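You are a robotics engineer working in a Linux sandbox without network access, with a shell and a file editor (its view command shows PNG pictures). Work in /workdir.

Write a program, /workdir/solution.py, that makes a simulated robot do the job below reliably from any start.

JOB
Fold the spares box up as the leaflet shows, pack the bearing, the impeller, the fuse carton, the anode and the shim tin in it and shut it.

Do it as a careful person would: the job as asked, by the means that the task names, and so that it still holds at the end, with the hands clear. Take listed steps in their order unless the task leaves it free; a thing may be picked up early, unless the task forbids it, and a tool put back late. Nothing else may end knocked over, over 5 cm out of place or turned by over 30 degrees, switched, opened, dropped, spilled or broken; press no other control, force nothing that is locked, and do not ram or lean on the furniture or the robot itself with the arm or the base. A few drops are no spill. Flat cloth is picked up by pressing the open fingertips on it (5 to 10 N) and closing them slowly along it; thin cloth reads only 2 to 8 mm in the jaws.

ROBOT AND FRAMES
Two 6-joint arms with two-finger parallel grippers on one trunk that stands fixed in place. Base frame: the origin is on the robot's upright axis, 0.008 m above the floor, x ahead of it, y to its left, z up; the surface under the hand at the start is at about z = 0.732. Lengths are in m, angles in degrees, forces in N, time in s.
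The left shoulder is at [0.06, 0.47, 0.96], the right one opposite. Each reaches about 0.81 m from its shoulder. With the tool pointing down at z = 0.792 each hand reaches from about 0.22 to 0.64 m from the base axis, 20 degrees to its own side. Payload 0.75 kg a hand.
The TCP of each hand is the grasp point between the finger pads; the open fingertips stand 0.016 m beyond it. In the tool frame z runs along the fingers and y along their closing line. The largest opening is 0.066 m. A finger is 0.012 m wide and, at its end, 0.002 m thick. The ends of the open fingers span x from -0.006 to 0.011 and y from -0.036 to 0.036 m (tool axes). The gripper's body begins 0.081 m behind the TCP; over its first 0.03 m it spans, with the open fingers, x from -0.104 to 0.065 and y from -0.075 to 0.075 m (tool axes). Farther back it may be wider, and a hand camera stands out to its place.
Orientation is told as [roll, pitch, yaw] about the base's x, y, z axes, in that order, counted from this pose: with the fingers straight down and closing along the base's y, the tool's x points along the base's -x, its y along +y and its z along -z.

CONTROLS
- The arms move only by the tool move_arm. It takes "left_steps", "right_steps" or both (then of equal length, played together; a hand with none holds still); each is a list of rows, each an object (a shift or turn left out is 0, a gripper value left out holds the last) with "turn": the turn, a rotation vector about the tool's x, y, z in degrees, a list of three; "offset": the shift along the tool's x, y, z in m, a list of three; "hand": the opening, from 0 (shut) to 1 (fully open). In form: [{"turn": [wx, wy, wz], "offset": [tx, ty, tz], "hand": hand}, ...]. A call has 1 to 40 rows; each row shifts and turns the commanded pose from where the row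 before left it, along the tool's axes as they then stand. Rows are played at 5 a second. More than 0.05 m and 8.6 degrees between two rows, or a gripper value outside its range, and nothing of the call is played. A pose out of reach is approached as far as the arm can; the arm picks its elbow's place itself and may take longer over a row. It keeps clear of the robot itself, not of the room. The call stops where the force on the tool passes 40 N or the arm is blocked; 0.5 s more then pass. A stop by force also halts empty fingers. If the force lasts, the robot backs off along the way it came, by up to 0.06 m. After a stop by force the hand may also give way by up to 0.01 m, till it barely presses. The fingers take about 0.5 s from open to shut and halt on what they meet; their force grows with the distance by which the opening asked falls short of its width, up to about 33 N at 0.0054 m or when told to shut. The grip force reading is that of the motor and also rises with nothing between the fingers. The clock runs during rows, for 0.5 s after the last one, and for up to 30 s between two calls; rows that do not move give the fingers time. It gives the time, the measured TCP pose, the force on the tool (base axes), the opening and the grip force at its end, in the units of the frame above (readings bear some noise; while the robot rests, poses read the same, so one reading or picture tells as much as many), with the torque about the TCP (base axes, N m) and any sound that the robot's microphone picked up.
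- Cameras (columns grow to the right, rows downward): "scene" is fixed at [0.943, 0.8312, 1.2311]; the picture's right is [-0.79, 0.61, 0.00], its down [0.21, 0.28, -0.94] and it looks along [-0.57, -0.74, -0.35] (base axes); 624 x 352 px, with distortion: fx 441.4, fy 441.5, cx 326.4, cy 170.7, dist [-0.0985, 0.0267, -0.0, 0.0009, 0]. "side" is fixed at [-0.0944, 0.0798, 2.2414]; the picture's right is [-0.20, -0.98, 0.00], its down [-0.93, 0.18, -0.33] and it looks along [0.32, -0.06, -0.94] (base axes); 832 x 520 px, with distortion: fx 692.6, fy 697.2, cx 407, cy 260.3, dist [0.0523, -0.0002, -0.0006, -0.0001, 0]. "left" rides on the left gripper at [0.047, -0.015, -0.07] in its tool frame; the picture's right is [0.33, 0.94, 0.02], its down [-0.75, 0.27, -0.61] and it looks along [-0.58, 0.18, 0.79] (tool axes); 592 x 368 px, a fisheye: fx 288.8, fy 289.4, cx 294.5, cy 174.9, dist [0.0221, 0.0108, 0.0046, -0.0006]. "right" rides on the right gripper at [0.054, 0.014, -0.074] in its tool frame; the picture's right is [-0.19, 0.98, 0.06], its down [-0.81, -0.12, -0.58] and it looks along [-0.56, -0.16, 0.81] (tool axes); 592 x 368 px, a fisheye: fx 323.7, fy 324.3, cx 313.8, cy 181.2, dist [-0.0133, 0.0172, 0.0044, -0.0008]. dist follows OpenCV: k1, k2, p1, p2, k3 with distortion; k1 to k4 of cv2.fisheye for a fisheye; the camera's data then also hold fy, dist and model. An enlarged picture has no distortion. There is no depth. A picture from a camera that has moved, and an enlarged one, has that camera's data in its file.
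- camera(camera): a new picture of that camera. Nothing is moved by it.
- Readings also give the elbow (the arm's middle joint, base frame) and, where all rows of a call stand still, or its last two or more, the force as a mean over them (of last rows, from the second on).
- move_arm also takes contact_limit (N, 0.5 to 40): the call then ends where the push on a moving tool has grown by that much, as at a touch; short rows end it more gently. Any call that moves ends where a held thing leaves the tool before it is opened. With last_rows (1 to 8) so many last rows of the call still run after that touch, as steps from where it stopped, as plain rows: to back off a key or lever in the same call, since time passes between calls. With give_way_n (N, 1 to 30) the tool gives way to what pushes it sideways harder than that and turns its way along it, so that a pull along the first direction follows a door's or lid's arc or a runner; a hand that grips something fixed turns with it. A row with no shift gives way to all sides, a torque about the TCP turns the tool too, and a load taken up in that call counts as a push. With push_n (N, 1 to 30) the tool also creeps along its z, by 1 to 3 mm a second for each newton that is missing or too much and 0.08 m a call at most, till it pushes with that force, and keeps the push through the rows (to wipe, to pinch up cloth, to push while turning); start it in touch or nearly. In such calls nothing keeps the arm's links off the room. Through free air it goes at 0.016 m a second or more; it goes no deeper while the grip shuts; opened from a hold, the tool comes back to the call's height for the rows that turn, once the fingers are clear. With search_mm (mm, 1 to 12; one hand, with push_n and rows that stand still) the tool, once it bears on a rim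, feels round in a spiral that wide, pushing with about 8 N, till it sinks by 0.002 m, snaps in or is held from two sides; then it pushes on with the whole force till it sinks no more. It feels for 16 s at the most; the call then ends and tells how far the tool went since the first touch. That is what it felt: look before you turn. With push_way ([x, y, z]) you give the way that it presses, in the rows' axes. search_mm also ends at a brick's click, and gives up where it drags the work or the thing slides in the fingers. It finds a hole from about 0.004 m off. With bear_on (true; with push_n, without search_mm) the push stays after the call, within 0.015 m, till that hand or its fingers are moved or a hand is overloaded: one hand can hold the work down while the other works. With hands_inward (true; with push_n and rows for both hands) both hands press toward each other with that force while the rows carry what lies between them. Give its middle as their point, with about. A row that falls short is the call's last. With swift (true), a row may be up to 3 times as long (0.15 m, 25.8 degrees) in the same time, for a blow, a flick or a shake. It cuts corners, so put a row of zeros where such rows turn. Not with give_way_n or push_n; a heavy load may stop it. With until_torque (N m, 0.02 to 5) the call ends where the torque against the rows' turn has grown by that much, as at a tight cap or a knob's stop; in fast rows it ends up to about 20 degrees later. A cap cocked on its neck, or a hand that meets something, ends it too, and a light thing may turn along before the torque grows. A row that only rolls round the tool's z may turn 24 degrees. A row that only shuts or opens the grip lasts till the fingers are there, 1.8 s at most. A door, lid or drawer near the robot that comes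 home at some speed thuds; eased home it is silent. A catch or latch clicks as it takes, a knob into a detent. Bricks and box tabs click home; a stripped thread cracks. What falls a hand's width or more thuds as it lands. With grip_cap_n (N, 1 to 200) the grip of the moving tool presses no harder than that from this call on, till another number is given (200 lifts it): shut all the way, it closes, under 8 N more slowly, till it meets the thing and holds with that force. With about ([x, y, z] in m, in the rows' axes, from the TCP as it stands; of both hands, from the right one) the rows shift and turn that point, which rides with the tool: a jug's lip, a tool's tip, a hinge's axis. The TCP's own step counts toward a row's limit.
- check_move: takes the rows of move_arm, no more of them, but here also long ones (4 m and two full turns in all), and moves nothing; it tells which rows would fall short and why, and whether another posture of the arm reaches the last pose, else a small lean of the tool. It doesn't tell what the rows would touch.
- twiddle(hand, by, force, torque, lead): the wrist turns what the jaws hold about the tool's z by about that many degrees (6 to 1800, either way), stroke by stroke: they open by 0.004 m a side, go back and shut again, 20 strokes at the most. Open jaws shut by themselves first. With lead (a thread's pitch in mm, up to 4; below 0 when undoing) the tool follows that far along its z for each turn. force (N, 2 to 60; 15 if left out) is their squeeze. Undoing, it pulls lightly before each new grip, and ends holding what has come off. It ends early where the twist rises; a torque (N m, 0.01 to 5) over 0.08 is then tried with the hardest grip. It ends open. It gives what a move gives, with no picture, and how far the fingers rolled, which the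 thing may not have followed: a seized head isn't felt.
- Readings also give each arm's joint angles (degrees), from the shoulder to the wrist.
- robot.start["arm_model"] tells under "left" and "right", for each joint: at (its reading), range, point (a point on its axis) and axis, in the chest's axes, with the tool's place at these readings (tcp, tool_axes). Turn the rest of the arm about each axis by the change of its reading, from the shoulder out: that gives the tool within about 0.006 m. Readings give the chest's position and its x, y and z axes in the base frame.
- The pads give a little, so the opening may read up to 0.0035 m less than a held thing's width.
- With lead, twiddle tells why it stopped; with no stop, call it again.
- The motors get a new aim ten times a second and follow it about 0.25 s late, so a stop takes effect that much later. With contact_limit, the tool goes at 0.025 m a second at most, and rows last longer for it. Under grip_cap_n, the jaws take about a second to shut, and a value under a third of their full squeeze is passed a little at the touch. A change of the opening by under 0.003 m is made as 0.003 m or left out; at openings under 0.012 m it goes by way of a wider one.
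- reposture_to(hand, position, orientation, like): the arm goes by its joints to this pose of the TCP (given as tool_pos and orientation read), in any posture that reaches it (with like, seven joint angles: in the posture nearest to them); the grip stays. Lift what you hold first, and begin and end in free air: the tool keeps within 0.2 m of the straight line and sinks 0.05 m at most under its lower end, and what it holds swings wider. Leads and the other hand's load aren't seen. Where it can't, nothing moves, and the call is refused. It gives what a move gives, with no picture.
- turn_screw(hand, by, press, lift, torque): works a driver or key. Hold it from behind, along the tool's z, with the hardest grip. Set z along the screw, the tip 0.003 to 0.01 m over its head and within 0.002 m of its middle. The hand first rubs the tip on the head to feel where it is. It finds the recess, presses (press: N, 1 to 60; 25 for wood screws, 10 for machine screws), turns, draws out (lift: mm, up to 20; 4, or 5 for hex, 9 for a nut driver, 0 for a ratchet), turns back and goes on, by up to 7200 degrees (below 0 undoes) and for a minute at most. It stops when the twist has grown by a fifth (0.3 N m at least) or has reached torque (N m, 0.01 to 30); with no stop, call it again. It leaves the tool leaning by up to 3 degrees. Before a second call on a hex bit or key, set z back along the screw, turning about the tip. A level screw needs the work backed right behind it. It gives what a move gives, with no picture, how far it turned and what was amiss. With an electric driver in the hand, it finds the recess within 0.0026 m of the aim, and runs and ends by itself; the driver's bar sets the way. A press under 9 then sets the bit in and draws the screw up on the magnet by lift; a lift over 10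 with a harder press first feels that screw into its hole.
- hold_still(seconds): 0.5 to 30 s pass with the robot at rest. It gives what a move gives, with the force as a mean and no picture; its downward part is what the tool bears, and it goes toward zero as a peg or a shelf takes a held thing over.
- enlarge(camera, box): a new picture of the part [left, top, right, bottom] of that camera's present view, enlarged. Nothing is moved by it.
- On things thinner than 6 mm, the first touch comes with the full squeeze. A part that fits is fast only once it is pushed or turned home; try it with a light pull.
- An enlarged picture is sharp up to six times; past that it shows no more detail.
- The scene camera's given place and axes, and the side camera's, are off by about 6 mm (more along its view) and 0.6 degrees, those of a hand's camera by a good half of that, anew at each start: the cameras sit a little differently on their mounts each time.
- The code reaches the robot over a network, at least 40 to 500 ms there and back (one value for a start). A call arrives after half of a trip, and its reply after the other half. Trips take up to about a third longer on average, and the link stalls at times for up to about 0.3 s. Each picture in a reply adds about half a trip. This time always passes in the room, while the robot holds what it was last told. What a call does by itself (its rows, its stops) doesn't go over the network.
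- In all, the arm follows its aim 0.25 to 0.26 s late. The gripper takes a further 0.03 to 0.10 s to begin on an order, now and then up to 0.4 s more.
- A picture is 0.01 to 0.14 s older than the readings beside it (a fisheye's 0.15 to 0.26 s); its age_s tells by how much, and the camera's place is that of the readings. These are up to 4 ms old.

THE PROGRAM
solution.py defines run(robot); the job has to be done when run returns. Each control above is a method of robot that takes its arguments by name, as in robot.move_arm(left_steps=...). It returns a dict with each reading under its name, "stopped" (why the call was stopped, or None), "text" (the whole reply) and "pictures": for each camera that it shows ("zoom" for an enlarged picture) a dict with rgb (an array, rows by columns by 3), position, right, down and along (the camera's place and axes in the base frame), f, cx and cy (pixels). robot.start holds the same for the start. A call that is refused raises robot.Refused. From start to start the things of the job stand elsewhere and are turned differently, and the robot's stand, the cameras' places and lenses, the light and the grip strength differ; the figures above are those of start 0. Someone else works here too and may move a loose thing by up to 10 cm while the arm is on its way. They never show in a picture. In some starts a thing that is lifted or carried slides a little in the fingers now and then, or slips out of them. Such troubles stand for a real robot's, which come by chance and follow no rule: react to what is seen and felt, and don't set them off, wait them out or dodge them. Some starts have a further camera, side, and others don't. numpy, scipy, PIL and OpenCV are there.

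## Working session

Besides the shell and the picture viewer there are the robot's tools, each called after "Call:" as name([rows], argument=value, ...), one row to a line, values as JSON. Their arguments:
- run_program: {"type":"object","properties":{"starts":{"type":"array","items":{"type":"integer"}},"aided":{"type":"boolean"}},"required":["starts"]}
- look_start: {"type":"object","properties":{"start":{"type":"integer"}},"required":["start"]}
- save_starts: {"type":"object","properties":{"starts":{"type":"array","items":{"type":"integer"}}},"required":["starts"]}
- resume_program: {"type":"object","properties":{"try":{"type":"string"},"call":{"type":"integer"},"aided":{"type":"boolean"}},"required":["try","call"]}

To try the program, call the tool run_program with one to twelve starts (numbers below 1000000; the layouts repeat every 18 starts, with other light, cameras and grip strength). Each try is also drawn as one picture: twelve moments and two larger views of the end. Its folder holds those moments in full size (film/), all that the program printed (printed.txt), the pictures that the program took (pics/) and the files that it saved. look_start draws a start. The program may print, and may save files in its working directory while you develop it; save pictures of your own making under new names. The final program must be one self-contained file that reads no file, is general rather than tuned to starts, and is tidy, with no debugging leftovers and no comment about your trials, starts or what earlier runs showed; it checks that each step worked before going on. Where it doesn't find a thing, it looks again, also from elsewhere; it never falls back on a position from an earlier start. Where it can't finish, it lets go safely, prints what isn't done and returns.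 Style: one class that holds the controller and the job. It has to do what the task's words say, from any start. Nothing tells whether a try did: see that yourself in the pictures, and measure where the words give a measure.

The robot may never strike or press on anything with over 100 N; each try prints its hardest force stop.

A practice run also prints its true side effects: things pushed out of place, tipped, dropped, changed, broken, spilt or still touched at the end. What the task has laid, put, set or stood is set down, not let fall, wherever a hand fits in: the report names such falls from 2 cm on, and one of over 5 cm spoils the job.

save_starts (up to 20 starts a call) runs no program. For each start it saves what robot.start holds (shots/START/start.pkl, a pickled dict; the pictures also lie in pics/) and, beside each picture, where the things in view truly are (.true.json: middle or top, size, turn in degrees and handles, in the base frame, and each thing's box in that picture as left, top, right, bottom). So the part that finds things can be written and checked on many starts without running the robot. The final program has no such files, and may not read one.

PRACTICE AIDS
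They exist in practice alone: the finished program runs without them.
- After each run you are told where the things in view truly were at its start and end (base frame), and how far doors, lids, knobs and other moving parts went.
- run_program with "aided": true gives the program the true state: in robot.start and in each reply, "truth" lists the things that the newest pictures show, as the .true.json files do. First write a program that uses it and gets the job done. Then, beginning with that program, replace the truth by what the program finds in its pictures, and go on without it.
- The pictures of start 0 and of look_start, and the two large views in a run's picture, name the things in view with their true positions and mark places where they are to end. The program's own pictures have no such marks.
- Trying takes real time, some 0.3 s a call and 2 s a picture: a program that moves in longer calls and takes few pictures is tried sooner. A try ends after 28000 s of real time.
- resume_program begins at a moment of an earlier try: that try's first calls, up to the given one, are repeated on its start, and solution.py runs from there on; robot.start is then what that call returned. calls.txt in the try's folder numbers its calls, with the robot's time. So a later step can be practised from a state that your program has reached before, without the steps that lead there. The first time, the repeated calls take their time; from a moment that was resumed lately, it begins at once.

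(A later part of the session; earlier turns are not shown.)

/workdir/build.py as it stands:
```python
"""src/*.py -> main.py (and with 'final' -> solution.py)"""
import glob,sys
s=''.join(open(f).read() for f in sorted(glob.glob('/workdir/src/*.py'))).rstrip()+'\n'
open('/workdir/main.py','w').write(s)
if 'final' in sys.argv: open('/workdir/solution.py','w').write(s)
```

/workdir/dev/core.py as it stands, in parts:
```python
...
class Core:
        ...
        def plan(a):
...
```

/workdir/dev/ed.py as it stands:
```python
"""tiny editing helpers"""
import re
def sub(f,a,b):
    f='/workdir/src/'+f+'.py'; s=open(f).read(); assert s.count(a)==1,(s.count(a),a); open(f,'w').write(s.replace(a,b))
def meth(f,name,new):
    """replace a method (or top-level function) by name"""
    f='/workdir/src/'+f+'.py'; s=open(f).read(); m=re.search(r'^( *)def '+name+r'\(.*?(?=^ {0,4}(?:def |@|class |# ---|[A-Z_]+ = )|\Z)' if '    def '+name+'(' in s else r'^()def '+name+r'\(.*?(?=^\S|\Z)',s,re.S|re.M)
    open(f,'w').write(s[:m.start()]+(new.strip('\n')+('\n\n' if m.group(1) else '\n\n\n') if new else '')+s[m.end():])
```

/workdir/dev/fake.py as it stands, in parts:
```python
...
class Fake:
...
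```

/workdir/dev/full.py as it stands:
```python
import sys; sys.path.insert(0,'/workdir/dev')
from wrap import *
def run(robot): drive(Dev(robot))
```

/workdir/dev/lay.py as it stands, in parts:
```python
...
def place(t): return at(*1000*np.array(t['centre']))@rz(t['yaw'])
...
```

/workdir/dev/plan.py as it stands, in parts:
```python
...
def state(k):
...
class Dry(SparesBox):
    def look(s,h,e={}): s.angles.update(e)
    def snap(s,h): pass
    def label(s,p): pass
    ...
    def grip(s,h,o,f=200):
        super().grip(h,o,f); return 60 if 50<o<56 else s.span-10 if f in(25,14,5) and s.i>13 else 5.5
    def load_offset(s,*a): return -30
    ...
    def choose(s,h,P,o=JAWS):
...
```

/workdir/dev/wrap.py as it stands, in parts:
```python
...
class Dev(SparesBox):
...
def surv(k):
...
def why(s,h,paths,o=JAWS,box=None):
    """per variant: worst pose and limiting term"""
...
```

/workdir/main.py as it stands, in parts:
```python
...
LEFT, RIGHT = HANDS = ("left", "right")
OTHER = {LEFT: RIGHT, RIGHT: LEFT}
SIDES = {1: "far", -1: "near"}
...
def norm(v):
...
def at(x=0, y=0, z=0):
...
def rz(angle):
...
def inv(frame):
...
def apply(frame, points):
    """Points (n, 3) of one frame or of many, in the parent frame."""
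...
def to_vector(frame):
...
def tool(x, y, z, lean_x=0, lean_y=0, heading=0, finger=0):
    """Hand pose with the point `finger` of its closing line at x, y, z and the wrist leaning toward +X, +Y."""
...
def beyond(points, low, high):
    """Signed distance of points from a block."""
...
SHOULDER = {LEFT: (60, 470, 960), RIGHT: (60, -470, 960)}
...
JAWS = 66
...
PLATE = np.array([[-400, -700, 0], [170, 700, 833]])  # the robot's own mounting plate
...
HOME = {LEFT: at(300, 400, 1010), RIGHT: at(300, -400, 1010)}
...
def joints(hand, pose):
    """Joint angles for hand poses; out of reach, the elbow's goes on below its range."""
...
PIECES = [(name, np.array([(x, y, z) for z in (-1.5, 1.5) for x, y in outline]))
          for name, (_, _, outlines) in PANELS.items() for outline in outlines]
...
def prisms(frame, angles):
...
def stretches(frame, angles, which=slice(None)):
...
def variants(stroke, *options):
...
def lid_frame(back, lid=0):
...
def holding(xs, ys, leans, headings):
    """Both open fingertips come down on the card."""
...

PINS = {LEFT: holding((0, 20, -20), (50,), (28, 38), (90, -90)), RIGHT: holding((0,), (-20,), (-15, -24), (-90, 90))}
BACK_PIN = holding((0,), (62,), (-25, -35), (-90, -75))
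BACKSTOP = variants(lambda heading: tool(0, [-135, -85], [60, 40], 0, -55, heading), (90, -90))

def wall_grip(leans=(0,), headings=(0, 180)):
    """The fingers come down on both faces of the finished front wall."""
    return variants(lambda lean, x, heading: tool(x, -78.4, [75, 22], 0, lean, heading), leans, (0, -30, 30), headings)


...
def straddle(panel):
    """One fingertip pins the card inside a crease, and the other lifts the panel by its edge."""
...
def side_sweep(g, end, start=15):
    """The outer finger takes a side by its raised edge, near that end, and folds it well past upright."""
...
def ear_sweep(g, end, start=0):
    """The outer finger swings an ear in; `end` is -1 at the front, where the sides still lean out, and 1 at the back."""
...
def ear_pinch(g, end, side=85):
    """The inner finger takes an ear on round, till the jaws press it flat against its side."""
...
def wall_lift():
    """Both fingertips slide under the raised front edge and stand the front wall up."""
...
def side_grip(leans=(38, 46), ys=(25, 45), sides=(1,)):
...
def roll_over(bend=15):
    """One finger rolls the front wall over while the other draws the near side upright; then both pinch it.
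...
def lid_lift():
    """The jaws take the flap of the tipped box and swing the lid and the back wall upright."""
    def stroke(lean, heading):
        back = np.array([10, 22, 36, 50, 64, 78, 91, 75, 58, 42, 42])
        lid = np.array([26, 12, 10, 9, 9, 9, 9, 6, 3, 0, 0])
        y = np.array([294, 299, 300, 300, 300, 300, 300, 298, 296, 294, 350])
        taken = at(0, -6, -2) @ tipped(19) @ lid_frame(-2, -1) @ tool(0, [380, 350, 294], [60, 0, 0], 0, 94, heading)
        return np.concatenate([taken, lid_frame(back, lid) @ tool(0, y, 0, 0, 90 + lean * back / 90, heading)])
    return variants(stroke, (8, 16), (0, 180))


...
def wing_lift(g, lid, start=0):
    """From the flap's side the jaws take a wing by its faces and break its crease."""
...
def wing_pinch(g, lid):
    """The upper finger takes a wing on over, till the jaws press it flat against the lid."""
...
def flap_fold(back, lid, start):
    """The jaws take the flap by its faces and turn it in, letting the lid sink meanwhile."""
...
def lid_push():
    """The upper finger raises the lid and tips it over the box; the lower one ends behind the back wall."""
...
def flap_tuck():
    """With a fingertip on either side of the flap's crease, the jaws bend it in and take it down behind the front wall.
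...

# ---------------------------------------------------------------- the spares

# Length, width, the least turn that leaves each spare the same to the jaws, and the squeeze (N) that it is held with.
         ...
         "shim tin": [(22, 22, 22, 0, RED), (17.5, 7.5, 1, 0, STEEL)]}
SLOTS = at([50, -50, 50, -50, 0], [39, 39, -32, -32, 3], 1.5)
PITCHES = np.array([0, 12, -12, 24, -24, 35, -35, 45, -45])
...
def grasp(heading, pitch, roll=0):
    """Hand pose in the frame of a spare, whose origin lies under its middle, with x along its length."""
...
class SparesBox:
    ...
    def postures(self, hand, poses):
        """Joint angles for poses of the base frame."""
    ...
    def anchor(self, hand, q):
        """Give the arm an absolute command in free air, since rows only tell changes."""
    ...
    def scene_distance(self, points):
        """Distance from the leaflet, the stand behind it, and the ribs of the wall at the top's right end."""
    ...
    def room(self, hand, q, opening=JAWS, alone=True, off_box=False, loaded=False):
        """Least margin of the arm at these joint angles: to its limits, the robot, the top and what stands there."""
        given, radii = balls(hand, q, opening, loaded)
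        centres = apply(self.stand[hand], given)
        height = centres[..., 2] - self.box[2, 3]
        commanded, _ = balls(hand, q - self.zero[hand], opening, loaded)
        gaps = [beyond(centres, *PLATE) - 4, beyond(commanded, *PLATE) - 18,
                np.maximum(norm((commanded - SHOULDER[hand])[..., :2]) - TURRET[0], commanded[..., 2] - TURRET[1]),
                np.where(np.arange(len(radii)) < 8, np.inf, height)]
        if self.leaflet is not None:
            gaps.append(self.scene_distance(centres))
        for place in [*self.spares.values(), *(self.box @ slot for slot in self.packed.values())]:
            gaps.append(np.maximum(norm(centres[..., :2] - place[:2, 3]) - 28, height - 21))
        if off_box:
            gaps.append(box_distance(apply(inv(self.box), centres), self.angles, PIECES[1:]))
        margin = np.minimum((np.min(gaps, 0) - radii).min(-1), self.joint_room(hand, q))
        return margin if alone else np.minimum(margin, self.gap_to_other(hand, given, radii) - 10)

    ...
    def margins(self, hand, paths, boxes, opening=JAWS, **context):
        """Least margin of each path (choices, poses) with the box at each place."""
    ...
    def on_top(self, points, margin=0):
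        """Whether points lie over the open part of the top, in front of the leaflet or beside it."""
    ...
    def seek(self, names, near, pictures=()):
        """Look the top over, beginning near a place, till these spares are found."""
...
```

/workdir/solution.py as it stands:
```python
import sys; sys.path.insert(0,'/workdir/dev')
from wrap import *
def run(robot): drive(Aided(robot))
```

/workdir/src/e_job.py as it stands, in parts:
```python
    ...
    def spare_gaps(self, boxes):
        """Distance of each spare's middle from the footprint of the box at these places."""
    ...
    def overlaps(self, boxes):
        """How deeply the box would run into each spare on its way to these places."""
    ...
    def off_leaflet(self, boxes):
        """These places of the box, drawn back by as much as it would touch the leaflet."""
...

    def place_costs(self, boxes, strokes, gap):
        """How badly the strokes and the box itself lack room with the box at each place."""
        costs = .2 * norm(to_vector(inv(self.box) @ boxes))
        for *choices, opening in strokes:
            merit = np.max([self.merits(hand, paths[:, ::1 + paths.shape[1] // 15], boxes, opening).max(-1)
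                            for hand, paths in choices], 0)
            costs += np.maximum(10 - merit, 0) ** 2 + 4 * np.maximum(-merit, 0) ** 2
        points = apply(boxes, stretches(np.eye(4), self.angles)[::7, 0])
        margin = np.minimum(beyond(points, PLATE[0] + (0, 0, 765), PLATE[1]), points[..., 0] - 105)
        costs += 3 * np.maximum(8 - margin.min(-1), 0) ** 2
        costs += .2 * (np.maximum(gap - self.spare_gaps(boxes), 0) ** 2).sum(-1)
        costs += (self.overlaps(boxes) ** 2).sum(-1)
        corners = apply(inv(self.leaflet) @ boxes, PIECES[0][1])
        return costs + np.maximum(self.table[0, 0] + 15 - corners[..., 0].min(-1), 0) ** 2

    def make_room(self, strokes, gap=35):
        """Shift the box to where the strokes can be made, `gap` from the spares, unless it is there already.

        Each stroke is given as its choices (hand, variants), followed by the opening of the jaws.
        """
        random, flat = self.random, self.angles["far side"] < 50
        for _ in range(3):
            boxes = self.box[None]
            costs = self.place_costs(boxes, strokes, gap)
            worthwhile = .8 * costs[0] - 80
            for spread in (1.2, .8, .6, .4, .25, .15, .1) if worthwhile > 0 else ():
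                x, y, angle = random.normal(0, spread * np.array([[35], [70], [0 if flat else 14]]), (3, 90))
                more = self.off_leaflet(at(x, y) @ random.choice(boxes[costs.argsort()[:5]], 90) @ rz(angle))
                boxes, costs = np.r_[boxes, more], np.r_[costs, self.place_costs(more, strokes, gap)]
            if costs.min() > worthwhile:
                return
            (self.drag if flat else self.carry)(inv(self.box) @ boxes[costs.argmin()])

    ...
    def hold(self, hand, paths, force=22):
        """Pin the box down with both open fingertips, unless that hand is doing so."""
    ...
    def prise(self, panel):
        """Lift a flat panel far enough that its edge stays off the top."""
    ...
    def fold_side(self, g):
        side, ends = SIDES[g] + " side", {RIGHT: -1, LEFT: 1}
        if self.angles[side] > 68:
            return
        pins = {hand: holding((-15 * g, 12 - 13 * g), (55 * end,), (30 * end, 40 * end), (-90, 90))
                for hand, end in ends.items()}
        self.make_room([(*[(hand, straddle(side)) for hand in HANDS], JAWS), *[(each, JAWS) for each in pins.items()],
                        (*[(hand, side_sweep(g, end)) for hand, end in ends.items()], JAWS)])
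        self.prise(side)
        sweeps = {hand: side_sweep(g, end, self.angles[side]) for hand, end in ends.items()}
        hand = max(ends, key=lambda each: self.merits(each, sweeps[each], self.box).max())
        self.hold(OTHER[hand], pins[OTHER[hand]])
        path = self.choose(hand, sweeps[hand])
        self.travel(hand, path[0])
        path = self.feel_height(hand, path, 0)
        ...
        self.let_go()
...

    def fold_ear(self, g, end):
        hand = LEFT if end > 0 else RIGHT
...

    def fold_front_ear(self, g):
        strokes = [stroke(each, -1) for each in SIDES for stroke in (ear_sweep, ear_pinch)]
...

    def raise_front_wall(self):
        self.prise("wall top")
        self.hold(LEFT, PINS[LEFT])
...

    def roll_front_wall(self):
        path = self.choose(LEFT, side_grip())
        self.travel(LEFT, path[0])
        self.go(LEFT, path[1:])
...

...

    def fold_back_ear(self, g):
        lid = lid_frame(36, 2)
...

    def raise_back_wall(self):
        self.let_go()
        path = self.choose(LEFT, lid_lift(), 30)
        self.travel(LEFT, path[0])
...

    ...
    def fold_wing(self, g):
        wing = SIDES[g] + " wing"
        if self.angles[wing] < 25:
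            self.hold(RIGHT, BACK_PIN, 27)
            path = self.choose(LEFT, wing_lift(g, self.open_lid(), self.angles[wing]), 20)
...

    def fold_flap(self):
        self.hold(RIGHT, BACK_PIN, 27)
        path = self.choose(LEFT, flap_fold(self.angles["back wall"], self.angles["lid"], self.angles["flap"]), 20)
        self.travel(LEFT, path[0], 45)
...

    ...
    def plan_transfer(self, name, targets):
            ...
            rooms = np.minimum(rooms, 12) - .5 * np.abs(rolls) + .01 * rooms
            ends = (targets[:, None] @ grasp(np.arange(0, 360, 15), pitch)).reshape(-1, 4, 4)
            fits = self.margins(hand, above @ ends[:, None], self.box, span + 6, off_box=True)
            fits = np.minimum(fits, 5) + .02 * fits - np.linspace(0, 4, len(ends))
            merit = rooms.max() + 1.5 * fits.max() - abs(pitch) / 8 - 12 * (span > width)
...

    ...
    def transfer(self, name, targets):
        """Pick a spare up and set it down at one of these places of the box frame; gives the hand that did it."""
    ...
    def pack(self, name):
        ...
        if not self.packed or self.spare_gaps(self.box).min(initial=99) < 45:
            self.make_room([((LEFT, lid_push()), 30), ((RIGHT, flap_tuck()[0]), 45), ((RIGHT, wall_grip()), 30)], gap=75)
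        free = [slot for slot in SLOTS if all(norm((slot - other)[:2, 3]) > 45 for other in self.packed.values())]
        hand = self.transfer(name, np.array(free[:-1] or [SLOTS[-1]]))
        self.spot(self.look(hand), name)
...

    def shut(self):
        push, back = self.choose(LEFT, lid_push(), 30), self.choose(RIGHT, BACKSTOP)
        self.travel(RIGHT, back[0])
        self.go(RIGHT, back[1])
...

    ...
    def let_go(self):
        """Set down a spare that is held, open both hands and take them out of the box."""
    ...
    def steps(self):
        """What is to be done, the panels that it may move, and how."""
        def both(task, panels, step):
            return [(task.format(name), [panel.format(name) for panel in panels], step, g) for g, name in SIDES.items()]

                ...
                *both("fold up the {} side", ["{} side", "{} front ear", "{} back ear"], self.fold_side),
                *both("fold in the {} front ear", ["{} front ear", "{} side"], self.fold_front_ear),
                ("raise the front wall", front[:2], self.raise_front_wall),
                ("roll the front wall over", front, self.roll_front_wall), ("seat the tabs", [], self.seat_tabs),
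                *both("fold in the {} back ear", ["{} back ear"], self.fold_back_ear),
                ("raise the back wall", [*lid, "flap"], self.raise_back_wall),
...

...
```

```bash
cd /workdir/dev
cat > fm.py <<'EOF'
"""feasibility maps: for each stroke and yaw, the y range (min) over x"""
from plan import *
s=Dry(Fake(9)); s.box=at(z=742); s.leaflet=None
def show(S,xs=(290,320,350,380),ys=(-200,-160,-120,-80,-40),yaws=(-10,10,30)):
    print(' '*12,'   '.join(' '.join(f'x{x} ' for x in xs) for a in yaws),ys,yaws)
    for n,(h,P,o) in S.items():
        print(f'{n:12}',' | '.join(' '.join(''.join('#' if m>6 else '+' if m>-2 else '.' for m in s.margins(h,P,at(x,np.array(ys),742)@rz(a),o).max(-1)) for x in xs) for a in yaws))
if __name__=='__main__':
    lid=lid_frame(32,2); S={}
    for g,n in SIDES.items(): S.update({n+' sweep':(LEFT,ear_sweep(g,1),66),n+' pinch':(LEFT,ear_pinch(g,1),45),n+' wlift':(LEFT,wing_lift(g,lid),20),n+' wpinch':(LEFT,wing_pinch(g,lid),30)})
    S.update(lid=(LEFT,lid_lift(),30),flap=(LEFT,flap_fold(32,2,0),20),push=(LEFT,lid_push(),30),tuck=(RIGHT,flap_tuck()[0],45),wall=(RIGHT,wall_grip(),30),bpin=(RIGHT,BACK_PIN,66),nfs=(RIGHT,ear_sweep(-1,-1),66),ffs=(RIGHT,ear_sweep(1,-1),66),roll=(RIGHT,roll_over(),66),sgrip=(LEFT,side_grip(),66))
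    show(S)
    for n in('lid','near sweep','near pinch','near wlift','near wpinch','far wlift'): print(n,end=': '); why(s,*S[n],box=at(330,-130,742)@rz(12)) if not s.aim.update({h:joints(h,HOME[h]) for h in HANDS}) and not setattr(s,'least',0) else 0
EOF
python3 fm.py
```

```text
             x290  x320  x350  x380    x290  x320  x350  x380    x290  x320  x350  x380  (-200, -160, -120, -80, -40) (-10, 10, 30)
far sweep    .#### .#### .+### ..### | ##### ##### .#### .#### | ..... .+++. ##... .+...
far pinch    ..### ...## ....# ....+ | +#### .#### .+### ..### | ##### ##### +#### .####
far wlift    ##### ##### ##### .#### | ##### ##### ##### ##### | +.... #.#.. #+### #####
far wpinch   ##### ##### ##### ##### | ##### ##### ##### ##### | ..... ##### ##### #####
near sweep   ..... ##### +#### .#### | ..... ..... ..... +#### | ..... ..... ..... .....
near pinch   ..... ..... ##### ##### | ..... ..... ..... +#### | ..... ..... ..... .....
near wlift   ##### ##### ##### ##### | ..... ..... ..... ..... | ..... ..... ..... .....
near wpinch  +++++ ##### ##### ##### | ..... ..... ..... ++++. | ..... ..... ..... .....
lid          ...## ...## ....# ....# | ..... ...++ ...## ....# | ..... ..... ..... .....
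flap         ##### +#### .#### .#### | ##### ##### +#### .#### | ..... ++... ++... .+...
push         ##### ##### ##### ##### | ..... ##### ##### ##### | ..... ..... ..... .....
tuck         ##### ##### ##### ##### | ##### ##### ##### ##### | ##### ##### ##### #####
wall         ##### ##### ##### ##### | ##### ##### ##### ##### | ##### ##### ##### #####
bpin         ##### ##### ##### ##### | ##### ##### ##### ##### | ##### ##### ##### #####
nfs          ..... ..... ..... ##### | ..... ##### ##### ##### | ##### ##### ##### #####
ffs          ##### ##### ##### ##### | ##### ##### ##### ##### | ##### ##### ##### #####
roll         ..... ..... ..... ..... | ..... ..... ..... ##### | ..... ..... +#### +####
sgrip        ..### ..+## ...## ....# | ##### ##### .#### .#### | ##... ##+.. ###+. ####+
lid: Traceback (most recent call last):
    m, n = a.shape[-2:]
    ^^^^
ValueError: not enough values to unpack (expected 2, got 0)

During handling of the above exception, another exception occurred:

Traceback (most recent call last):
  File "/workdir/dev/fm.py", line 13, in <module>
    for n in('lid','near sweep','near pinch','near wlift','near wpinch','far wlift'): print(n,end=': '); why(s,*S[n],box=at(330,-130,742)@rz(12)) if not s.aim.update({h:joints(h,HOME[h]) for h in HANDS}) and not setattr(s,'least',0) else 0
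                                                                                                         ~~~^^^^^^^^^^^^^^^^^^^^^^^^^^^^^^^^^^^^^
  File "/workdir/dev/wrap.py", line 108, in why
    T={'plate':beyond(cm,*PLATE)-18-r,'turret':np.maximum(norm((cm-SHOULDER[h])[...,:2])-TURRET[0],cm[...,2]-TURRET[1])-r,'top':np.where(np.arange(len(r))<8,999,z)-r,'scene':s.scene_distance(c)-r,'joint':3*np.minimum(rd-JOINT_LOW,JOINT_HIGH-rd),'other':s.gap_to_other(h,g,r)[:,None]-10,'wrap':150-np.abs(np.diff(q,axis=0))}
                                                                                                                                                                              ~~~~~~~~~~~~~~~~^^^
  File "/workdir/main.py", line 788, in scene_distance
    local = apply(inv(self.leaflet), points)
                  ~~~^^^^^^^^^^^^^^
  File "/workdir/main.py", line 78, in inv
    return np.linalg.inv(frame)
           ~~~~~~~~~~~~~^^^^^^^
numpy.linalg.LinAlgError: 0-dimensional array given. Array must be at least two-dimensional
```

```bash
cd /workdir/dev; python3 - <<'EOF'
s=open('fm.py').read()
s=s.replace("s.leaflet=None","s.leaflet=at(2000,0,742); s.table=np.array([[-3000,-3000],[0,0]]); s.least=0; s.aim={h:joints(h,HOME[h]) for h in HANDS}")
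a=s.index("    show(S)")
s=s[:a]+"""    if len(sys.argv)<2: show(S)
    for b in sys.argv[1:]:
        x,y,a=map(int,b.split(','))
        for n in S:
            if s.margins(*S[n][:2],at(x,y,742)@rz(a),S[n][2]).max()<3: print(n,end=': '); why(s,*S[n],box=at(x,y,742)@rz(a))
"""
open('fm.py','w').write(s)
EOF
python3 fm.py 335,-130,18
```

```text
near sweep: plate(1, 3)=-42 joint(2, 5)=-29 wrap(1, 5)=-208 | plate(1, 19)=-46 joint(2, 5)=-28 wrap(1, 5)=-203 | plate(1, 3)=-35 joint(0, 5)=6 | plate(1, 3)=-38 joint(1, 4)=0 | 
near pinch: plate(1, 3)=-35 joint(3, 5)=-25 | plate(1, 7)=-31 | plate(1, 19)=-49 joint(4, 5)=-20 | plate(1, 21)=-41 joint(1, 4)=-3 | 
near wlift: plate(1, 0)=-27 joint(6, 4)=3 | plate(1, 4)=-27 joint(6, 4)=-2 | plate(6, 19)=-29 joint(6, 3)=-11 | plate(1, 4)=-27 joint(6, 5)=-12 | plate(1, 9)=-28 joint(6, 4)=-10 | plate(1, 10)=-29 joint(6, 4)=-6 | 
near wpinch: plate(1, 0)=-35 joint(5, 3)=-28 wrap(4, 3)=-205 | plate(1, 4)=-35 joint(6, 3)=-25 wrap(5, 3)=-206 | plate(1, 0)=-35 turret(0, 24)=8 | plate(1, 4)=-35 | plate(1, 0)=-35 | plate(1, 4)=-35 | 
lid: plate(1, 9)=-3 turret(0, 23)=-31 joint(9, 2)=-96 | plate(1, 10)=-10 turret(0, 23)=-36 joint(9, 2)=-95 wrap(5, 5)=-119 | plate(1, 9)=-3 turret(0, 23)=-31 joint(9, 2)=-60 | plate(1, 10)=-10 turret(0, 23)=-36 joint(9, 2)=-59 wrap(5, 5)=-108 | 
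push: plate(1, 21)=-31 turret(0, 22)=5 joint(7, 4)=-5 | plate(1, 19)=-51 turret(0, 22)=1 joint(7, 4)=-7 wrap(7, 5)=-97 | plate(0, 21)=-17 joint(7, 4)=0 | plate(1, 19)=-51 joint(7, 4)=-1 wrap(7, 5)=-117 | plate(0, 17)=-37 turret(0, 22)=-8 joint(7, 4)=-10 | plate(1, 19)=-51 turret(0, 22)=-11 joint(7, 4)=-10 wrap(7, 5)=-72 | 
roll: plate(11, 8)=-12 | 
```

```bash
cd /workdir/dev; cat > e_.py <<'EOF'
from ed import *
sub('a_strokes','return variants(stroke, (8, 16), (0, 180))','return variants(stroke, (12, 22, 32), (0, 180))')
sub('a_strokes','''BACK_PIN = ''','''ENDS = {RIGHT: -1, LEFT: 1}  # the end of the box at which each hand works
BACK_PIN = ''')
sub('a_strokes','''def wall_grip(''','''def side_pin(g, end):
    return holding((-15 * g, 12 - 13 * g), (55 * end,), (30 * end, 40 * end), (-90, 90))


def wall_grip(''')
sub('a_strokes','''# ---------------------------------------------------------------- the spares
''','''def stages():
    """For each panel in turn, the strokes that fold it: each as the jaws' opening and the variants for either hand."""
    needs, lid = {}, lid_frame(30, 2)
    for g, name in SIDES.items():
        needs[name + " side"] = [(JAWS, dict.fromkeys(HANDS, straddle(name + " side"))),
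                                 (JAWS, {hand: side_sweep(g, end) for hand, end in ENDS.items()}),
                                 *[(JAWS, {hand: side_pin(g, end)}) for hand, end in ENDS.items()]]
    for hand, ear in ((RIGHT, " front ear"), (LEFT, " back ear")):
        pin = JAWS, {OTHER[hand]: PINS[OTHER[hand]]}
        for g, name in SIDES.items():
            needs[name + ear] = [(JAWS, {hand: ear_sweep(g, ENDS[hand])}), (45, {hand: ear_pinch(g, ENDS[hand])}), pin]
        if hand == RIGHT:
            needs["front wall"] = [(JAWS, {RIGHT: straddle("wall top")}), (40, {RIGHT: wall_lift()}), pin]
            needs["inner wall"] = [(JAWS, {RIGHT: roll_over()}), (JAWS, {LEFT: side_grip()})]
    needs["back wall"] = [(30, {LEFT: lid_lift()}), (30, {RIGHT: wall_grip()})]
    for g, name in SIDES.items():
        needs[name + " wing"] = [(20, {LEFT: wing_lift(g, lid)}), (30, {LEFT: wing_pinch(g, lid)}), (JAWS, {RIGHT: BACK_PIN})]
    needs["flap"] = [(20, {LEFT: flap_fold(30, 2, 0)}), (JAWS, {RIGHT: BACK_PIN})]
    needs["lid"] = [(30, {LEFT: lid_push()}), (45, {RIGHT: flap_tuck()[0]}), (JAWS, {RIGHT: BACKSTOP})]
    return needs


STAGES = stages()


# ---------------------------------------------------------------- the spares
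''')
meth('e_job','place_costs','''
    def stroke_costs(self, boxes, stage):
        """How badly the strokes of a stage lack room with the box at each place."""
        merits = np.array([np.max([self.merits(hand, paths[:, ::1 + paths.shape[1] // 19], boxes, opening).max(-1)
                                   for hand, paths in choices.items()], 0) for opening, choices in STAGES[stage]])
        return (np.maximum(10 - merits, 0) ** 2 + 6 * np.maximum(-merits, 0) ** 2).sum(0)

    def place_costs(self, boxes, stage, gap):
        """How badly the strokes and the box itself lack room with the box at each place."""
        points = apply(boxes, stretches(np.eye(4), self.angles)[::7, 0])
        margin = np.minimum(beyond(points, PLATE[0] + (0, 0, 765), PLATE[1]), points[..., 0] - 105)
        corners = apply(inv(self.leaflet) @ boxes, PIECES[0][1])
        return (self.stroke_costs(boxes, stage) + .2 * norm(to_vector(inv(self.box) @ boxes))
                + 3 * np.maximum(8 - margin.min(-1), 0) ** 2
                + (.2 * np.maximum(gap - self.spare_gaps(boxes), 0) ** 2 + 2 * self.overlaps(boxes) ** 2).sum(-1)
                + np.maximum(self.table[0, 0] + 15 - corners[..., 0].min(-1), 0) ** 2)

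    def best_place(self, stage, gap):
        """The best place for the box at this stage, with an eye on the next ones, and its cost; None if it may stay."""
        boxes, totals = self.box[None], np.array([np.inf])
        here = self.place_costs(self.box, stage, gap)
        for spread in (1.2, .8, .6, .4, .25, .15, .1) if here > 110 else ():
            x, y, angle = self.random.normal(0, spread * np.array([[35], [70], [14 * (self.angles["far side"] > 50)]]), (3, 80))
            more = self.off_leaflet(at(x, y) @ self.random.choice(boxes[totals.argsort()[:5]], 80) @ rz(angle))
            ahead = sum(25 * np.log1p(self.stroke_costs(more, later) / 100)
                        for later in list(STAGES)[list(STAGES).index(stage) + 1:][:3])
            boxes, totals = np.r_[boxes, more], np.r_[totals, self.place_costs(more, stage, gap) + ahead]
        there = self.place_costs(boxes[totals.argmin()], stage, gap)
        return (boxes[totals.argmin()], there) if there < .8 * here - 80 else (None, here)

    def set_aside(self, name, box):
        """Move a spare to where the box does not meet it on its way to that place."""
        spots = self.leaflet @ at(*np.mgrid[-300:100:30, -450:500:30].reshape(2, -1), -1.5)
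        places = spots[:, :3, 3]
        others = np.array([place[:3, 3] for place in self.spares.values()])
        outline = np.vstack([stretches(each, self.angles)[::9, 0] for each in (self.box, box)])
        room = np.minimum(cKDTree(outline).query(places)[0], 1.5 * cKDTree(others).query(places)[0])
        shoulder = SHOULDER[LEFT if (inv(self.box) @ self.spares[name])[1, 3] > 0 else RIGHT]
        merits = (np.minimum(room, 150) - np.maximum(np.abs(norm((places - shoulder)[:, :2]) - 370) - 90, 0)
                  - 999 * (~self.on_top(places, 70) | (self.scene_distance(places) < 70) | (places[:, 0] < 260)))
        self.transfer(name, inv(self.box) @ spots[np.argsort(-merits)[:5]])
''')
meth('e_job','make_room','''
    def make_room(self, stage, gap=35):
        """Shift the box to where the strokes of a stage can be made, `gap` from the spares, or move those out of its way."""
        for _ in range(3):
            box, cost = self.best_place(stage, gap)
            if cost > 500 and stage != "lid":
                spares, self.spares = self.spares, {}
                other, other_cost = self.best_place(stage, gap)
                self.spares = spares
                if other_cost < cost - 350:
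                    box, goal = other, self.box if other is None else other
                    self.let_go()
                    for name in np.array(list(spares))[(self.spare_gaps(goal) < 55) | (self.overlaps(goal) > 0)]:
                        self.set_aside(name, goal)
            if box is None:
                return
            (self.carry if self.angles["far side"] > 50 else self.drag)(inv(self.box) @ box)
''')
f='/workdir/src/e_job.py'; s=open(f).read()
def cut(a,b,new):
    global s
    i=s.index(a); j=s.index(b,i); s=s[:i]+new+s[j:]
cut('        side, ends = SIDES','        path = self.choose(hand, sweeps','''        side = SIDES[g] + " side"
        if self.angles[side] > 68:
            return
        self.make_room(side)
        self.prise(side)
        sweeps = {hand: side_sweep(g, end, self.angles[side]) for hand, end in ENDS.items()}
        hand = max(ENDS, key=lambda each: self.merits(each, sweeps[each], self.box).max())
        self.hold(OTHER[hand], side_pin(g, -ENDS[hand]))
''')
cut('    def fold_front_ear','    def raise_front_wall','')
cut('    def fold_back_ear','    def raise_back_wall','')
cut('    def fold_ear(','        self.hold(OTHER','''    def fold_ear(self, g, hand):
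        side, ear, end = SIDES[g] + " side", SIDES[g] + (" back ear" if hand == LEFT else " front ear"), ENDS[hand]
        self.make_room(ear)
''')
s=s.replace('''        self.prise("wall top")''','''        self.make_room("front wall")
        self.prise("wall top")''').replace('''    def roll_front_wall(self):
''','''    def roll_front_wall(self):
        self.make_room("inner wall")
''').replace('''    def raise_back_wall(self):
''','''    def raise_back_wall(self):
        self.make_room("back wall")
''').replace('''        wing = SIDES[g] + " wing"
''','''        wing = SIDES[g] + " wing"
        self.make_room(wing)
''').replace('''    def fold_flap(self):
''','''    def fold_flap(self):
        self.make_room("flap")
''').replace('''    def shut(self):
''','''    def shut(self):
        self.make_room("lid")
''').replace('''self.make_room([((LEFT, lid_push()), 30), ((RIGHT, flap_tuck()[0]), 45), ((RIGHT, wall_grip()), 30)], gap=75)''','self.make_room("lid", gap=75)')
s=s.replace('def both(task, panels, step):','def both(task, panels, step, *hand):').replace('''for panel in panels], step, g) for g, name in SIDES.items()]''','''for panel in panels], step, g, *hand)
                    for g, name in SIDES.items()]''').replace('self.fold_front_ear)','self.fold_ear, RIGHT)').replace('self.fold_back_ear)','self.fold_ear, LEFT)')
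open(f,'w').write(s)
s=open('plan.py').read().replace("    def snap(s,h): pass","    def seek(s,N,*a): s.spares[N[0]]=s.was\n    def snap(s,h): pass").replace("s.span-10 if f in(25,14,5) and s.i>13","s.span-15 if f in(25,14,5) and sys._getframe(1).f_code.co_name=='transfer'")
open('plan.py','w').write(s)
EOF
python3 e_.py; cd ..; python3 build.py; cd dev; cat > dry2 <<'EOF'
#!/bin/bash
cd /workdir/dev; export OMP_NUM_THREADS=1; n=$1; shift; echo ${@:-$(seq 0 15)} | tr ' ' '\n' | xargs -P2 -I{} sh -c "python3 plan.py $n {} 2>&1 | tail -3 | cut -c1-450"
EOF
chmod +x dry2; timeout 578 ./dry2 20
```

```text
1: 328 -113 26 g58 l28 1> 354 -129 26 g33 l7 8>> 395 -142 23 g35 l23 9>> 370 -139 3 g32 l6 [9l -4] 12>> 352 -153 -3 g87 l67 bR18 iR18 fL-5 aL-49 !! 17 does not reach sR19 T749 cpu24
0: 318 -247 -1 g16 l14 1> 341 -67 -1 g37 l13 2>> 390 -69 -12 g44 l16 4>> 387 -68 2 g34 l5 6>> 391 -75 6 g35 l5 12>> 374 -94 1 g111 l23 bL-1 iR18 fR14 aR17 sL10 T783 cpu27
2: 391 -65 29 g101 l57 1> 370 -45 29 g128 l62 6>> 421 -95 18 g93 l5 [8l 0] [9l -0] 11>> 460 -79 23 g141 l36 12>> 455 -84 13 g158 l51 bL10 iL1 fR20 aR-15 sR12 T722 cpu23
3: 413 9 35 g58 l10 1> 404 -28 35 g34 l36 3>> 383 -32 18 g44 l19 9>> 433 -114 20 g64 l11 11>> 451 -141 20 g53 l69 12>> 452 -135 16 g60 l85 [13l 1] 14>> 444 -130 21 g74 l94 bL10 iR19 fR6 aL-35 !! 17 does not reach sR16 T794 cpu30
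5: 363 -233 7 g7 l20 1> 361 -201 7 g39 l19 2>> 358 -196 24 g73 l23 8>> 403 -124 18 g35 l5 [8l -1] !! 9  the left hand 12>> 402 -143 5 g51 l21 bR17 iL13 fL-8 aR19 sR20 T701 cpu25
4: 330 -87 2 g29 l7 aL20 sL18 OV107 [2r -2] 2>> 384 23 -11 g-93 l14 aL15 sL19 3>> 352 -133 -2 g32 l8 4>> 337 -146 17 g32 l4 6>> 360 -154 19 g35 l5 9>> 372 -137 3 g31 l5 [9l -1] 12>> 361 -138 -13 g83 l16 bR19 iR19 fR20 aL3 sL6 T903 cpu42
6: 364 -114 13 g25 l60 2>> 374 -98 12 g36 l72 9>> 361 -84 -2 g83 l42 bR18 iL19 fR20 aR19 sL11 T707 cpu16
7: 348 -158 2 g56 l1 1> 339 -96 2 g37 l12 [2r -0] 2>> 393 -93 -2 g29 l4 3>> 358 -93 3 g35 l25 6>> 377 -89 10 g38 l15 [9l -4] 12>> 359 -110 0 g98 l40 bL16 iL11 fR20 aR14 sR20 T772 cpu28
9: 378 -106 20 g60 l3 1> 368 -125 20 g74 l14 [8l -1] 9>> 360 -63 -2 g27 l10 14>> 344 -82 -4 g109 l63 bR19 iR19 fR16 aL16 sL14 T706 cpu19
8: 251 -145 -4 g58 l40 1> 286 -127 -4 g38 l13 iL20 OV131 2>> 374 26 -16 g-111 l18 iL19 3>> 315 -143 -9 g34 l25 iL20 OV132 4>> 373 29 -6 g-112 l6 iL19 [4r -0] 5>> 331 -141 -2 g24 l5 iL20 OV137 6>> 375 80 14 g-117 l11 iL19 8>> 347 -102 -1 g35 l5 [9l -1] 12>> 332 -118 -3 g98 l18 bR18 iL17 fL12 aR19 sR20 T975 cpu62
10: 298 -155 4 g26 l51 2>> 356 -151 21 g33 l4 3>> 334 -136 21 g55 l22 6>> 367 -157 20 g29 l16 9>> 389 -159 11 g28 l4 [9l -4] [9l 1] 10>> 304 -152 -10 g43 l5 12>> 338 -161 -5 g94 l48 bR18 iL11 fR20 aR18 sL3 T812 cpu29
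11: 346 -138 10 g46 l3 2>> 388 -124 6 g46 l4 3>> 371 -117 2 g42 l7 [6r -5] [9l -4] 12>> 350 -120 -1 g97 l53 bR16 iL17 fR20 aL12 sR18 T751 cpu18
13: 337 -234 -3 g62 l53 1> 378 -178 -3 g28 l16 2>> 369 -171 22 g115 l21 9>> 357 -143 3 g27 l68 [9l -2] 12>> 341 -158 -2 g80 l97 bR18 iL11 fR17 aR18 sL7 T750 cpu25
12: 371 -60 36 g20 l53 bL20 fR19 1> 407 -33 36 g113 l12 [1l -2] 2>> 386 -51 22 g95 l12 !! 8  the left hand 9>> 414 -129 18 g140 l5 10>> 414 -129 18 g140 l5 11>> 409 -80 18 g161 l39 12>> 405 -87 5 g170 l31 bL17 iR13 fR16 aL14 sR20 T816 cpu45
15: 432 -97 5 g53 l36 1> 401 -116 5 g89 l66 [8l 1] [9l -3] 12>> 377 -103 1 g145 l136 bL16 iR19 fR20 aL10 sR-10 T698 cpu16
14: 349 -218 30 g42 l-4 [1r -3] 2>> 351 -206 28 g37 l14 4>> 356 -184 30 g30 l4 6>> 354 -183 29 g29 l38 [8l 0] bL20 sL20 9>> 360 -139 0 g97 l18 bL10 iR19 fR20 aR19 sL7 T812 cpu38
```

```bash
cd /workdir/dev; cat > t.py <<'EOF'
from fm import *
for box in(at(403,-124,742)@rz(18),at(360,-139,742)@rz(0)):
  s.box=box
  for x,y,l,h in((0,-45,-20,-90),(0,-20,-15,-90),(0,-20,-24,-90),(35,-20,-24,-90),(0,-8,-35,-90),(0,5,-45,-90),(0,-30,-25,90)):
    out=[]
    for g in(1,-1):
        s.aim[RIGHT]=s.postures(RIGHT,box@tool(-g*x,y,3,0,l,h))
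        for P,o in((ear_sweep(g,1),66),(ear_pinch(g,1),45)): out.append((s.margins(LEFT,P,box,o).max().round(),s.margins(LEFT,P,box,o,alone=False).max().round()))
    print(x,y,l,h,np.array(out,int).tolist(),s.margins(RIGHT,tool(x,y,[3,75],0,l,h)[None],box).round(),apply(tool(0,y,2,0,l,h),FINGER_HULL[[1,6,0,4]])[:,1:].round().astype(int).tolist())
why(s,LEFT,ear_sweep(-1,1));why(s,LEFT,ear_pinch(-1,1),45)
EOF
python3 t.py
```

```text
0 -45 -20 -90 [[25, 25], [11, 11], [17, 17], [16, 16]] [25.] [[-50, -1], [-85, 41], [-40, 3], [-51, 53]]
0 -20 -15 -90 [[25, 11], [11, 11], [17, 1], [16, 16]] [25.] [[-26, -1], [-56, 44], [-15, 2], [-21, 53]]
0 -20 -24 -90 [[25, 25], [11, 11], [17, 16], [16, 16]] [25.] [[-25, -1], [-62, 38], [-15, 3], [-29, 53]]
35 -20 -24 -90 [[25, 25], [11, 11], [17, 17], [16, 16]] [25.] [[-25, -1], [-62, 38], [-15, 3], [-29, 53]]
0 -8 -35 -90 [[25, 25], [11, 11], [17, 17], [16, 16]] [21.] [[-12, -2], [-56, 29], [-3, 4], [-27, 50]]
0 5 -45 -90 [[25, 25], [11, 11], [17, 17], [16, 16]] [-4.] [[1, -3], [-47, 20], [9, 5], [-22, 46]]
0 -30 -25 90 [[25, 15], [11, 11], [17, -1], [16, 16]] [25.] [[-24, 4], [-29, 57], [-34, -1], [-62, 42]]
0 -45 -20 -90 [[23, 23], [-31, -31], [24, 24], [9, 9]] [25.] [[-50, -1], [-85, 41], [-40, 3], [-51, 53]]
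0 -20 -15 -90 [[23, 11], [-31, -31], [24, 11], [9, 9]] [25.] [[-26, -1], [-56, 44], [-15, 2], [-21, 53]]
0 -20 -24 -90 [[23, 18], [-31, -31], [24, 16], [9, 9]] [25.] [[-25, -1], [-62, 38], [-15, 3], [-29, 53]]
35 -20 -24 -90 [[23, 23], [-31, -31], [24, 24], [9, 9]] [25.] [[-25, -1], [-62, 38], [-15, 3], [-29, 53]]
0 -8 -35 -90 [[23, 23], [-31, -31], [24, 24], [9, 9]] [21.] [[-12, -2], [-56, 29], [-3, 4], [-27, 50]]
0 5 -45 -90 [[23, 23], [-31, -31], [24, 24], [9, 9]] [-4.] [[1, -3], [-47, 20], [9, 5], [-22, 46]]
0 -30 -25 90 [[23, 15], [-31, -31], [24, -1], [9, 9]] [25.] [[-24, 4], [-29, 57], [-34, -1], [-62, 42]]
other(12, 0)=-21 | other(12, 0)=-1 | other(12, 0)=-25 | other(12, 0)=-6 | 
plate(8, 11)=7 | ok | plate(8, 11)=2 | plate(8, 8)=3 | 
```

```bash
cd /workdir/dev; cat > e_.py <<'EOF'
from ed import *
sub('a_strokes','RIGHT: holding((0,), (-20,), (-15, -24), (-90, 90))','RIGHT: holding((0,), (-20,), (-27, -18), (-90,))')
sub('a_strokes','[39, 39, -32, -32, 3]','[35, 35, -32, -32, 1]')
sub('a_strokes','''(JAWS, {RIGHT: BACKSTOP})]
''','''(JAWS, {RIGHT: BACKSTOP}),
                    *[(50, {hand: variants(lambda x, heading: tool(0, 0, [8, 70], x, 22 * end, heading), (0, -12), (90, -90))})
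                      for hand, end in ENDS.items()]]
''')
sub('e_job','''            ends = (targets[:, None] @ grasp(''','''            nearest_first = np.argsort(norm((self.box @ targets)[:, :3, 3] - SHOULDER[hand]))
            ends = (targets[nearest_first, None] @ grasp(''')
sub('e_job','np.array(free[:-1] or [SLOTS[-1]])','np.array(free or [SLOTS[-1]])')
sub('e_job','- np.linspace(0, 4, len(ends))','- 3 * (np.arange(len(ends)) // 24)')
meth('e_job','spare_gaps','''
    def gaps(self, boxes, points=None):
        """Distance of points, or else of the loose spares' middles, from the footprint of the box at these places."""
        if points is None:
            points = np.reshape([place[:3, 3] for place in self.spares.values()], (-1, 3))
        outline = np.vstack(prisms(np.eye(4), self.angles))[:, :2]
        return beyond(apply(inv(boxes), points)[..., :2], outline.min(0) + 15, outline.max(0) - 15) - 15
''')
meth('e_job','set_aside','''
    def set_aside(self, name, box):
        """Move a spare to where the box does not meet it on its way to that place."""
        spots = self.leaflet @ at(*np.mgrid[-300:100:30, -450:500:30].reshape(2, -1), -1.5)
        places = spots[:, :3, 3]
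        others = cKDTree([place[:3, 3] for place in self.spares.values()]).query(places)[0]
        room = np.min([self.gaps(self.box, places), self.gaps(box, places), 1.5 * others, 2 * self.scene_distance(places)], 0)
        shoulder = SHOULDER[LEFT if (inv(self.box) @ self.spares[name])[1, 3] > 0 else RIGHT]
        merits = (np.minimum(room, 150) - np.maximum(np.abs(norm((places - shoulder)[:, :2]) - 370) - 90, 0)
                  - 999 * (~self.on_top(places, 70) | (places[:, 0] < 260)))
        self.transfer(name, inv(self.box) @ spots[np.argsort(-merits)[:3]])
''')
for f in('/workdir/src/e_job.py','plan.py'):
    s=open(f).read().replace('spare_gaps','gaps'); open(f,'w').write(s)
EOF
python3 e_.py; cd ..; python3 build.py; cd dev; timeout 578 ./dry2 20 | sed -E 's/ g[0-9]+ l[0-9]+//g'
```

```text
1: 328 -113 26 1> 354 -129 26 8>> 395 -142 23 9>> 373 -138 4 12>> 338 -130 -5 bR20 iR19 fL18 aL16 sR20 [19r 1] 19>> 348 -58 3 [19r 1] 19>> 306 18 -7 19>> 302 -72 -4 T774 cpu27
0: 318 -247 -1 1> 341 -67 -1 2>> 390 -69 -12 4>> 387 -68 2 6>> 391 -75 6 12>> 373 -94 1 bL-6 iR20 fR17 aR17 sL13 [19r 1] 19>> 358 -22 -6 19>> 340 -102 10 [19r 1] 19>> 324 -22 6 T831 cpu31
2: 391 -65 29 1> 370 -45 29 6>> 421 -95 18 11>> 414 -72 16 12>> 415 -73 6 bL18 iL12 fR20 aR0 sR14 [19r 1] 19>> 362 -4 4 19>> 424 -80 7 [19r 1] 19>> 364 -6 15 T764 cpu26
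3: 413 9 35 1> 404 -28 35 3>> 383 -32 18 9>> 433 -114 20 11>> 440 -54 22 12>> 434 -66 8 bL18 iR20 fR15 aL17 sR17 [19r 1] 19>> 366 -7 10 19>> 421 -83 7 [19r 1] 19>> 368 -6 8 T818 cpu31
4: 330 -87 2 aL20 sL18 OV29 [2r -2] 2>> 384 23 -11 4>> 385 19 -10 [4r 1] 6>> 391 59 -11 [8l 1] 12>> 365 -9 -17 bR20 iR20 fR20 aL7 sL18 19>> 320 -85 9 [19r 1] 19>> 296 -10 -4 19>> 309 -100 -3 T837 cpu30
5: 363 -233 7 1> 361 -201 7 2>> 358 -196 24 8>> 403 -124 18 12>> 348 -112 -13 bR19 iL18 fL14 aR20 sR20 [19r 1] 19>> 374 -49 6 19>> 319 -139 -6 [19r 1] 19>> 337 -61 7 T776 cpu29
6: 364 -114 13 2>> 374 -98 12 9>> 361 -84 -2 bR20 iL20 fR20 aR20 sL13 [19r 1] 19>> 354 -22 6 19>> 352 -111 13 [19r 1] 19>> 332 -33 11 T751 cpu20
7: 348 -158 2 1> 339 -96 2 [2r -0] 2>> 393 -93 -2 3>> 358 -93 3 6>> 377 -89 10 12>> 362 -108 0 bL18 iL17 fR20 aR15 sR20 [19r 1] 19>> 344 -38 -15 19>> 312 -114 2 [19r 1] 19>> 317 -33 10 T806 cpu34
8: 251 -145 -4 1> 286 -127 -4 iL20 OV20 2>> 374 26 -16 4>> 384 25 -11 6>> 390 63 -9 12>> 357 -3 -17 bR20 iL20 fL6 aR20 sR19 19>> 311 -81 5 [19r 1] 19>> 306 0 3 19>> 342 -79 -10 T846 cpu38
9: 378 -106 20 1> 368 -125 20 9>> 364 -66 -1 14>> 347 -85 -4 bR20 iR20 fR17 aL20 sL15 [19r 1] 19>> 334 0 -7 19>> 314 -81 9 [19r 1] 19>> 298 -2 5 T755 cpu23
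11: 346 -138 10 2>> 388 -124 6 3>> 371 -117 2 [6r -5] 12>> 356 -119 -14 bR17 iL18 fR20 aL14 sR19 [19r 1] 19>> 383 -57 7 19>> 296 -150 0 [19r 1] 19>> 301 -70 5 T802 cpu22
10: 298 -155 4 2>> 356 -151 21 3>> 334 -136 21 6>> 367 -157 20 9>> 387 -163 11 [9l 0] 10>> 304 -151 -10 12>> 332 -127 -6 bR20 iL18 fR20 aR19 sL13 [19r 1] 19>> 345 -58 8 [19r 1] 19>> 321 17 -5 19>> 313 -70 6 T866 cpu35
13: 337 -234 -3 1> 378 -178 -3 2>> 369 -171 22 9>> 357 -142 3 12>> 328 -133 -4 bR20 iL17 fR17 aR19 sL13 [19r 1] 19>> 344 -63 11 [19r 1] 19>> 319 17 -4 19>> 325 -73 -4 T796 cpu31
12: 371 -60 36 bL20 fR20 1> 407 -33 36 [1l -2] 2>> 369 -44 19 9>> 414 -129 18 10>> 416 -129 19 11>> 414 -81 19 12>> 405 -91 5 bL18 iR10 fR20 aL17 sR20 [19r 1] 19>> 384 -17 1 19>> 404 -102 4 [19r 1] 19>> 361 -23 -2 T888 cpu52
15: 432 -97 5 1> 401 -116 5 12>> 388 -90 -8 bL18 iR20 fR20 aL16 sR-8 [19r 1] 19>> 407 -29 20 19>> 377 -117 2 [19r 1] 19>> 390 -40 19 T733 cpu22
14: 349 -218 30 g42 l-4 [1r -3] 2>> 351 -206 28 4>> 356 -184 30 6>> 354 -183 29 bL20 sL20 9>> 360 -138 0 14>> 331 -128 4 bL18 iR20 fR20 aR20 sL13 [19r 1] 19>> 317 -49 -4 19>> 297 -133 6 [19r 1] 19>> 289 -53 5 T866 cpu49
```

```bash
cd /workdir/dev; cat > e_.py <<'EOF'
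from ed import *
sub('b_motion','for slot in self.packed.values())]:','for slot in self.packed.values() if off_box)]:')
EOF
python3 e_.py; cd ..; python3 build.py; cp dev/full.py solution.py; cd dev; ./dry2 20 9; cat > t.py <<'EOF'
from plan import *
s=Dev(Fake(9)); s.i=1; s.__dict__.update(state(9)); d=surv(9); s.lenses=d.lenses
for h in HANDS: s.anchor(h,joints(h,HOME[h])); s.zero[h]*=0; s.mount[h]=np.eye(4); s.stand[h]=np.eye(4); s.colours[h]=(-.28,.28,.6)
s.box=s.robot.box@at(60,-50)@rz(8)
s.look(RIGHT,{'far side':14}); print(to_vector(inv(s.robot.box)@s.box)); print(s.seek(['anode'],s.box),len(s.pics),s.robot.t)
EOF
time python3 t.py; grep -v travel log.txt | head -5; rm log.txt
```

```text
9: 378 -106 20 g60 l3 1> 368 -125 20 g74 l14 9>> 364 -66 -1 g31 l9 14>> 347 -85 -4 g109 l61 bR20 iR20 fR17 aL20 sL15 T713 cpu19
[ 0.  0.  0.  0.  0. -0.]
False 30 159.99999999999977
1 l anchor [ 98 496 266] w0 N0 P0  
2 r anchor [-182 -246  266] w0 N0 P0  
10 LOOK q0.96 4s  fs-0/0
DET anode 0.14  pic12
DET anode 0.15  pic15
real	0m24.388s
user	0m27.833s
sys	0m1.901s
```

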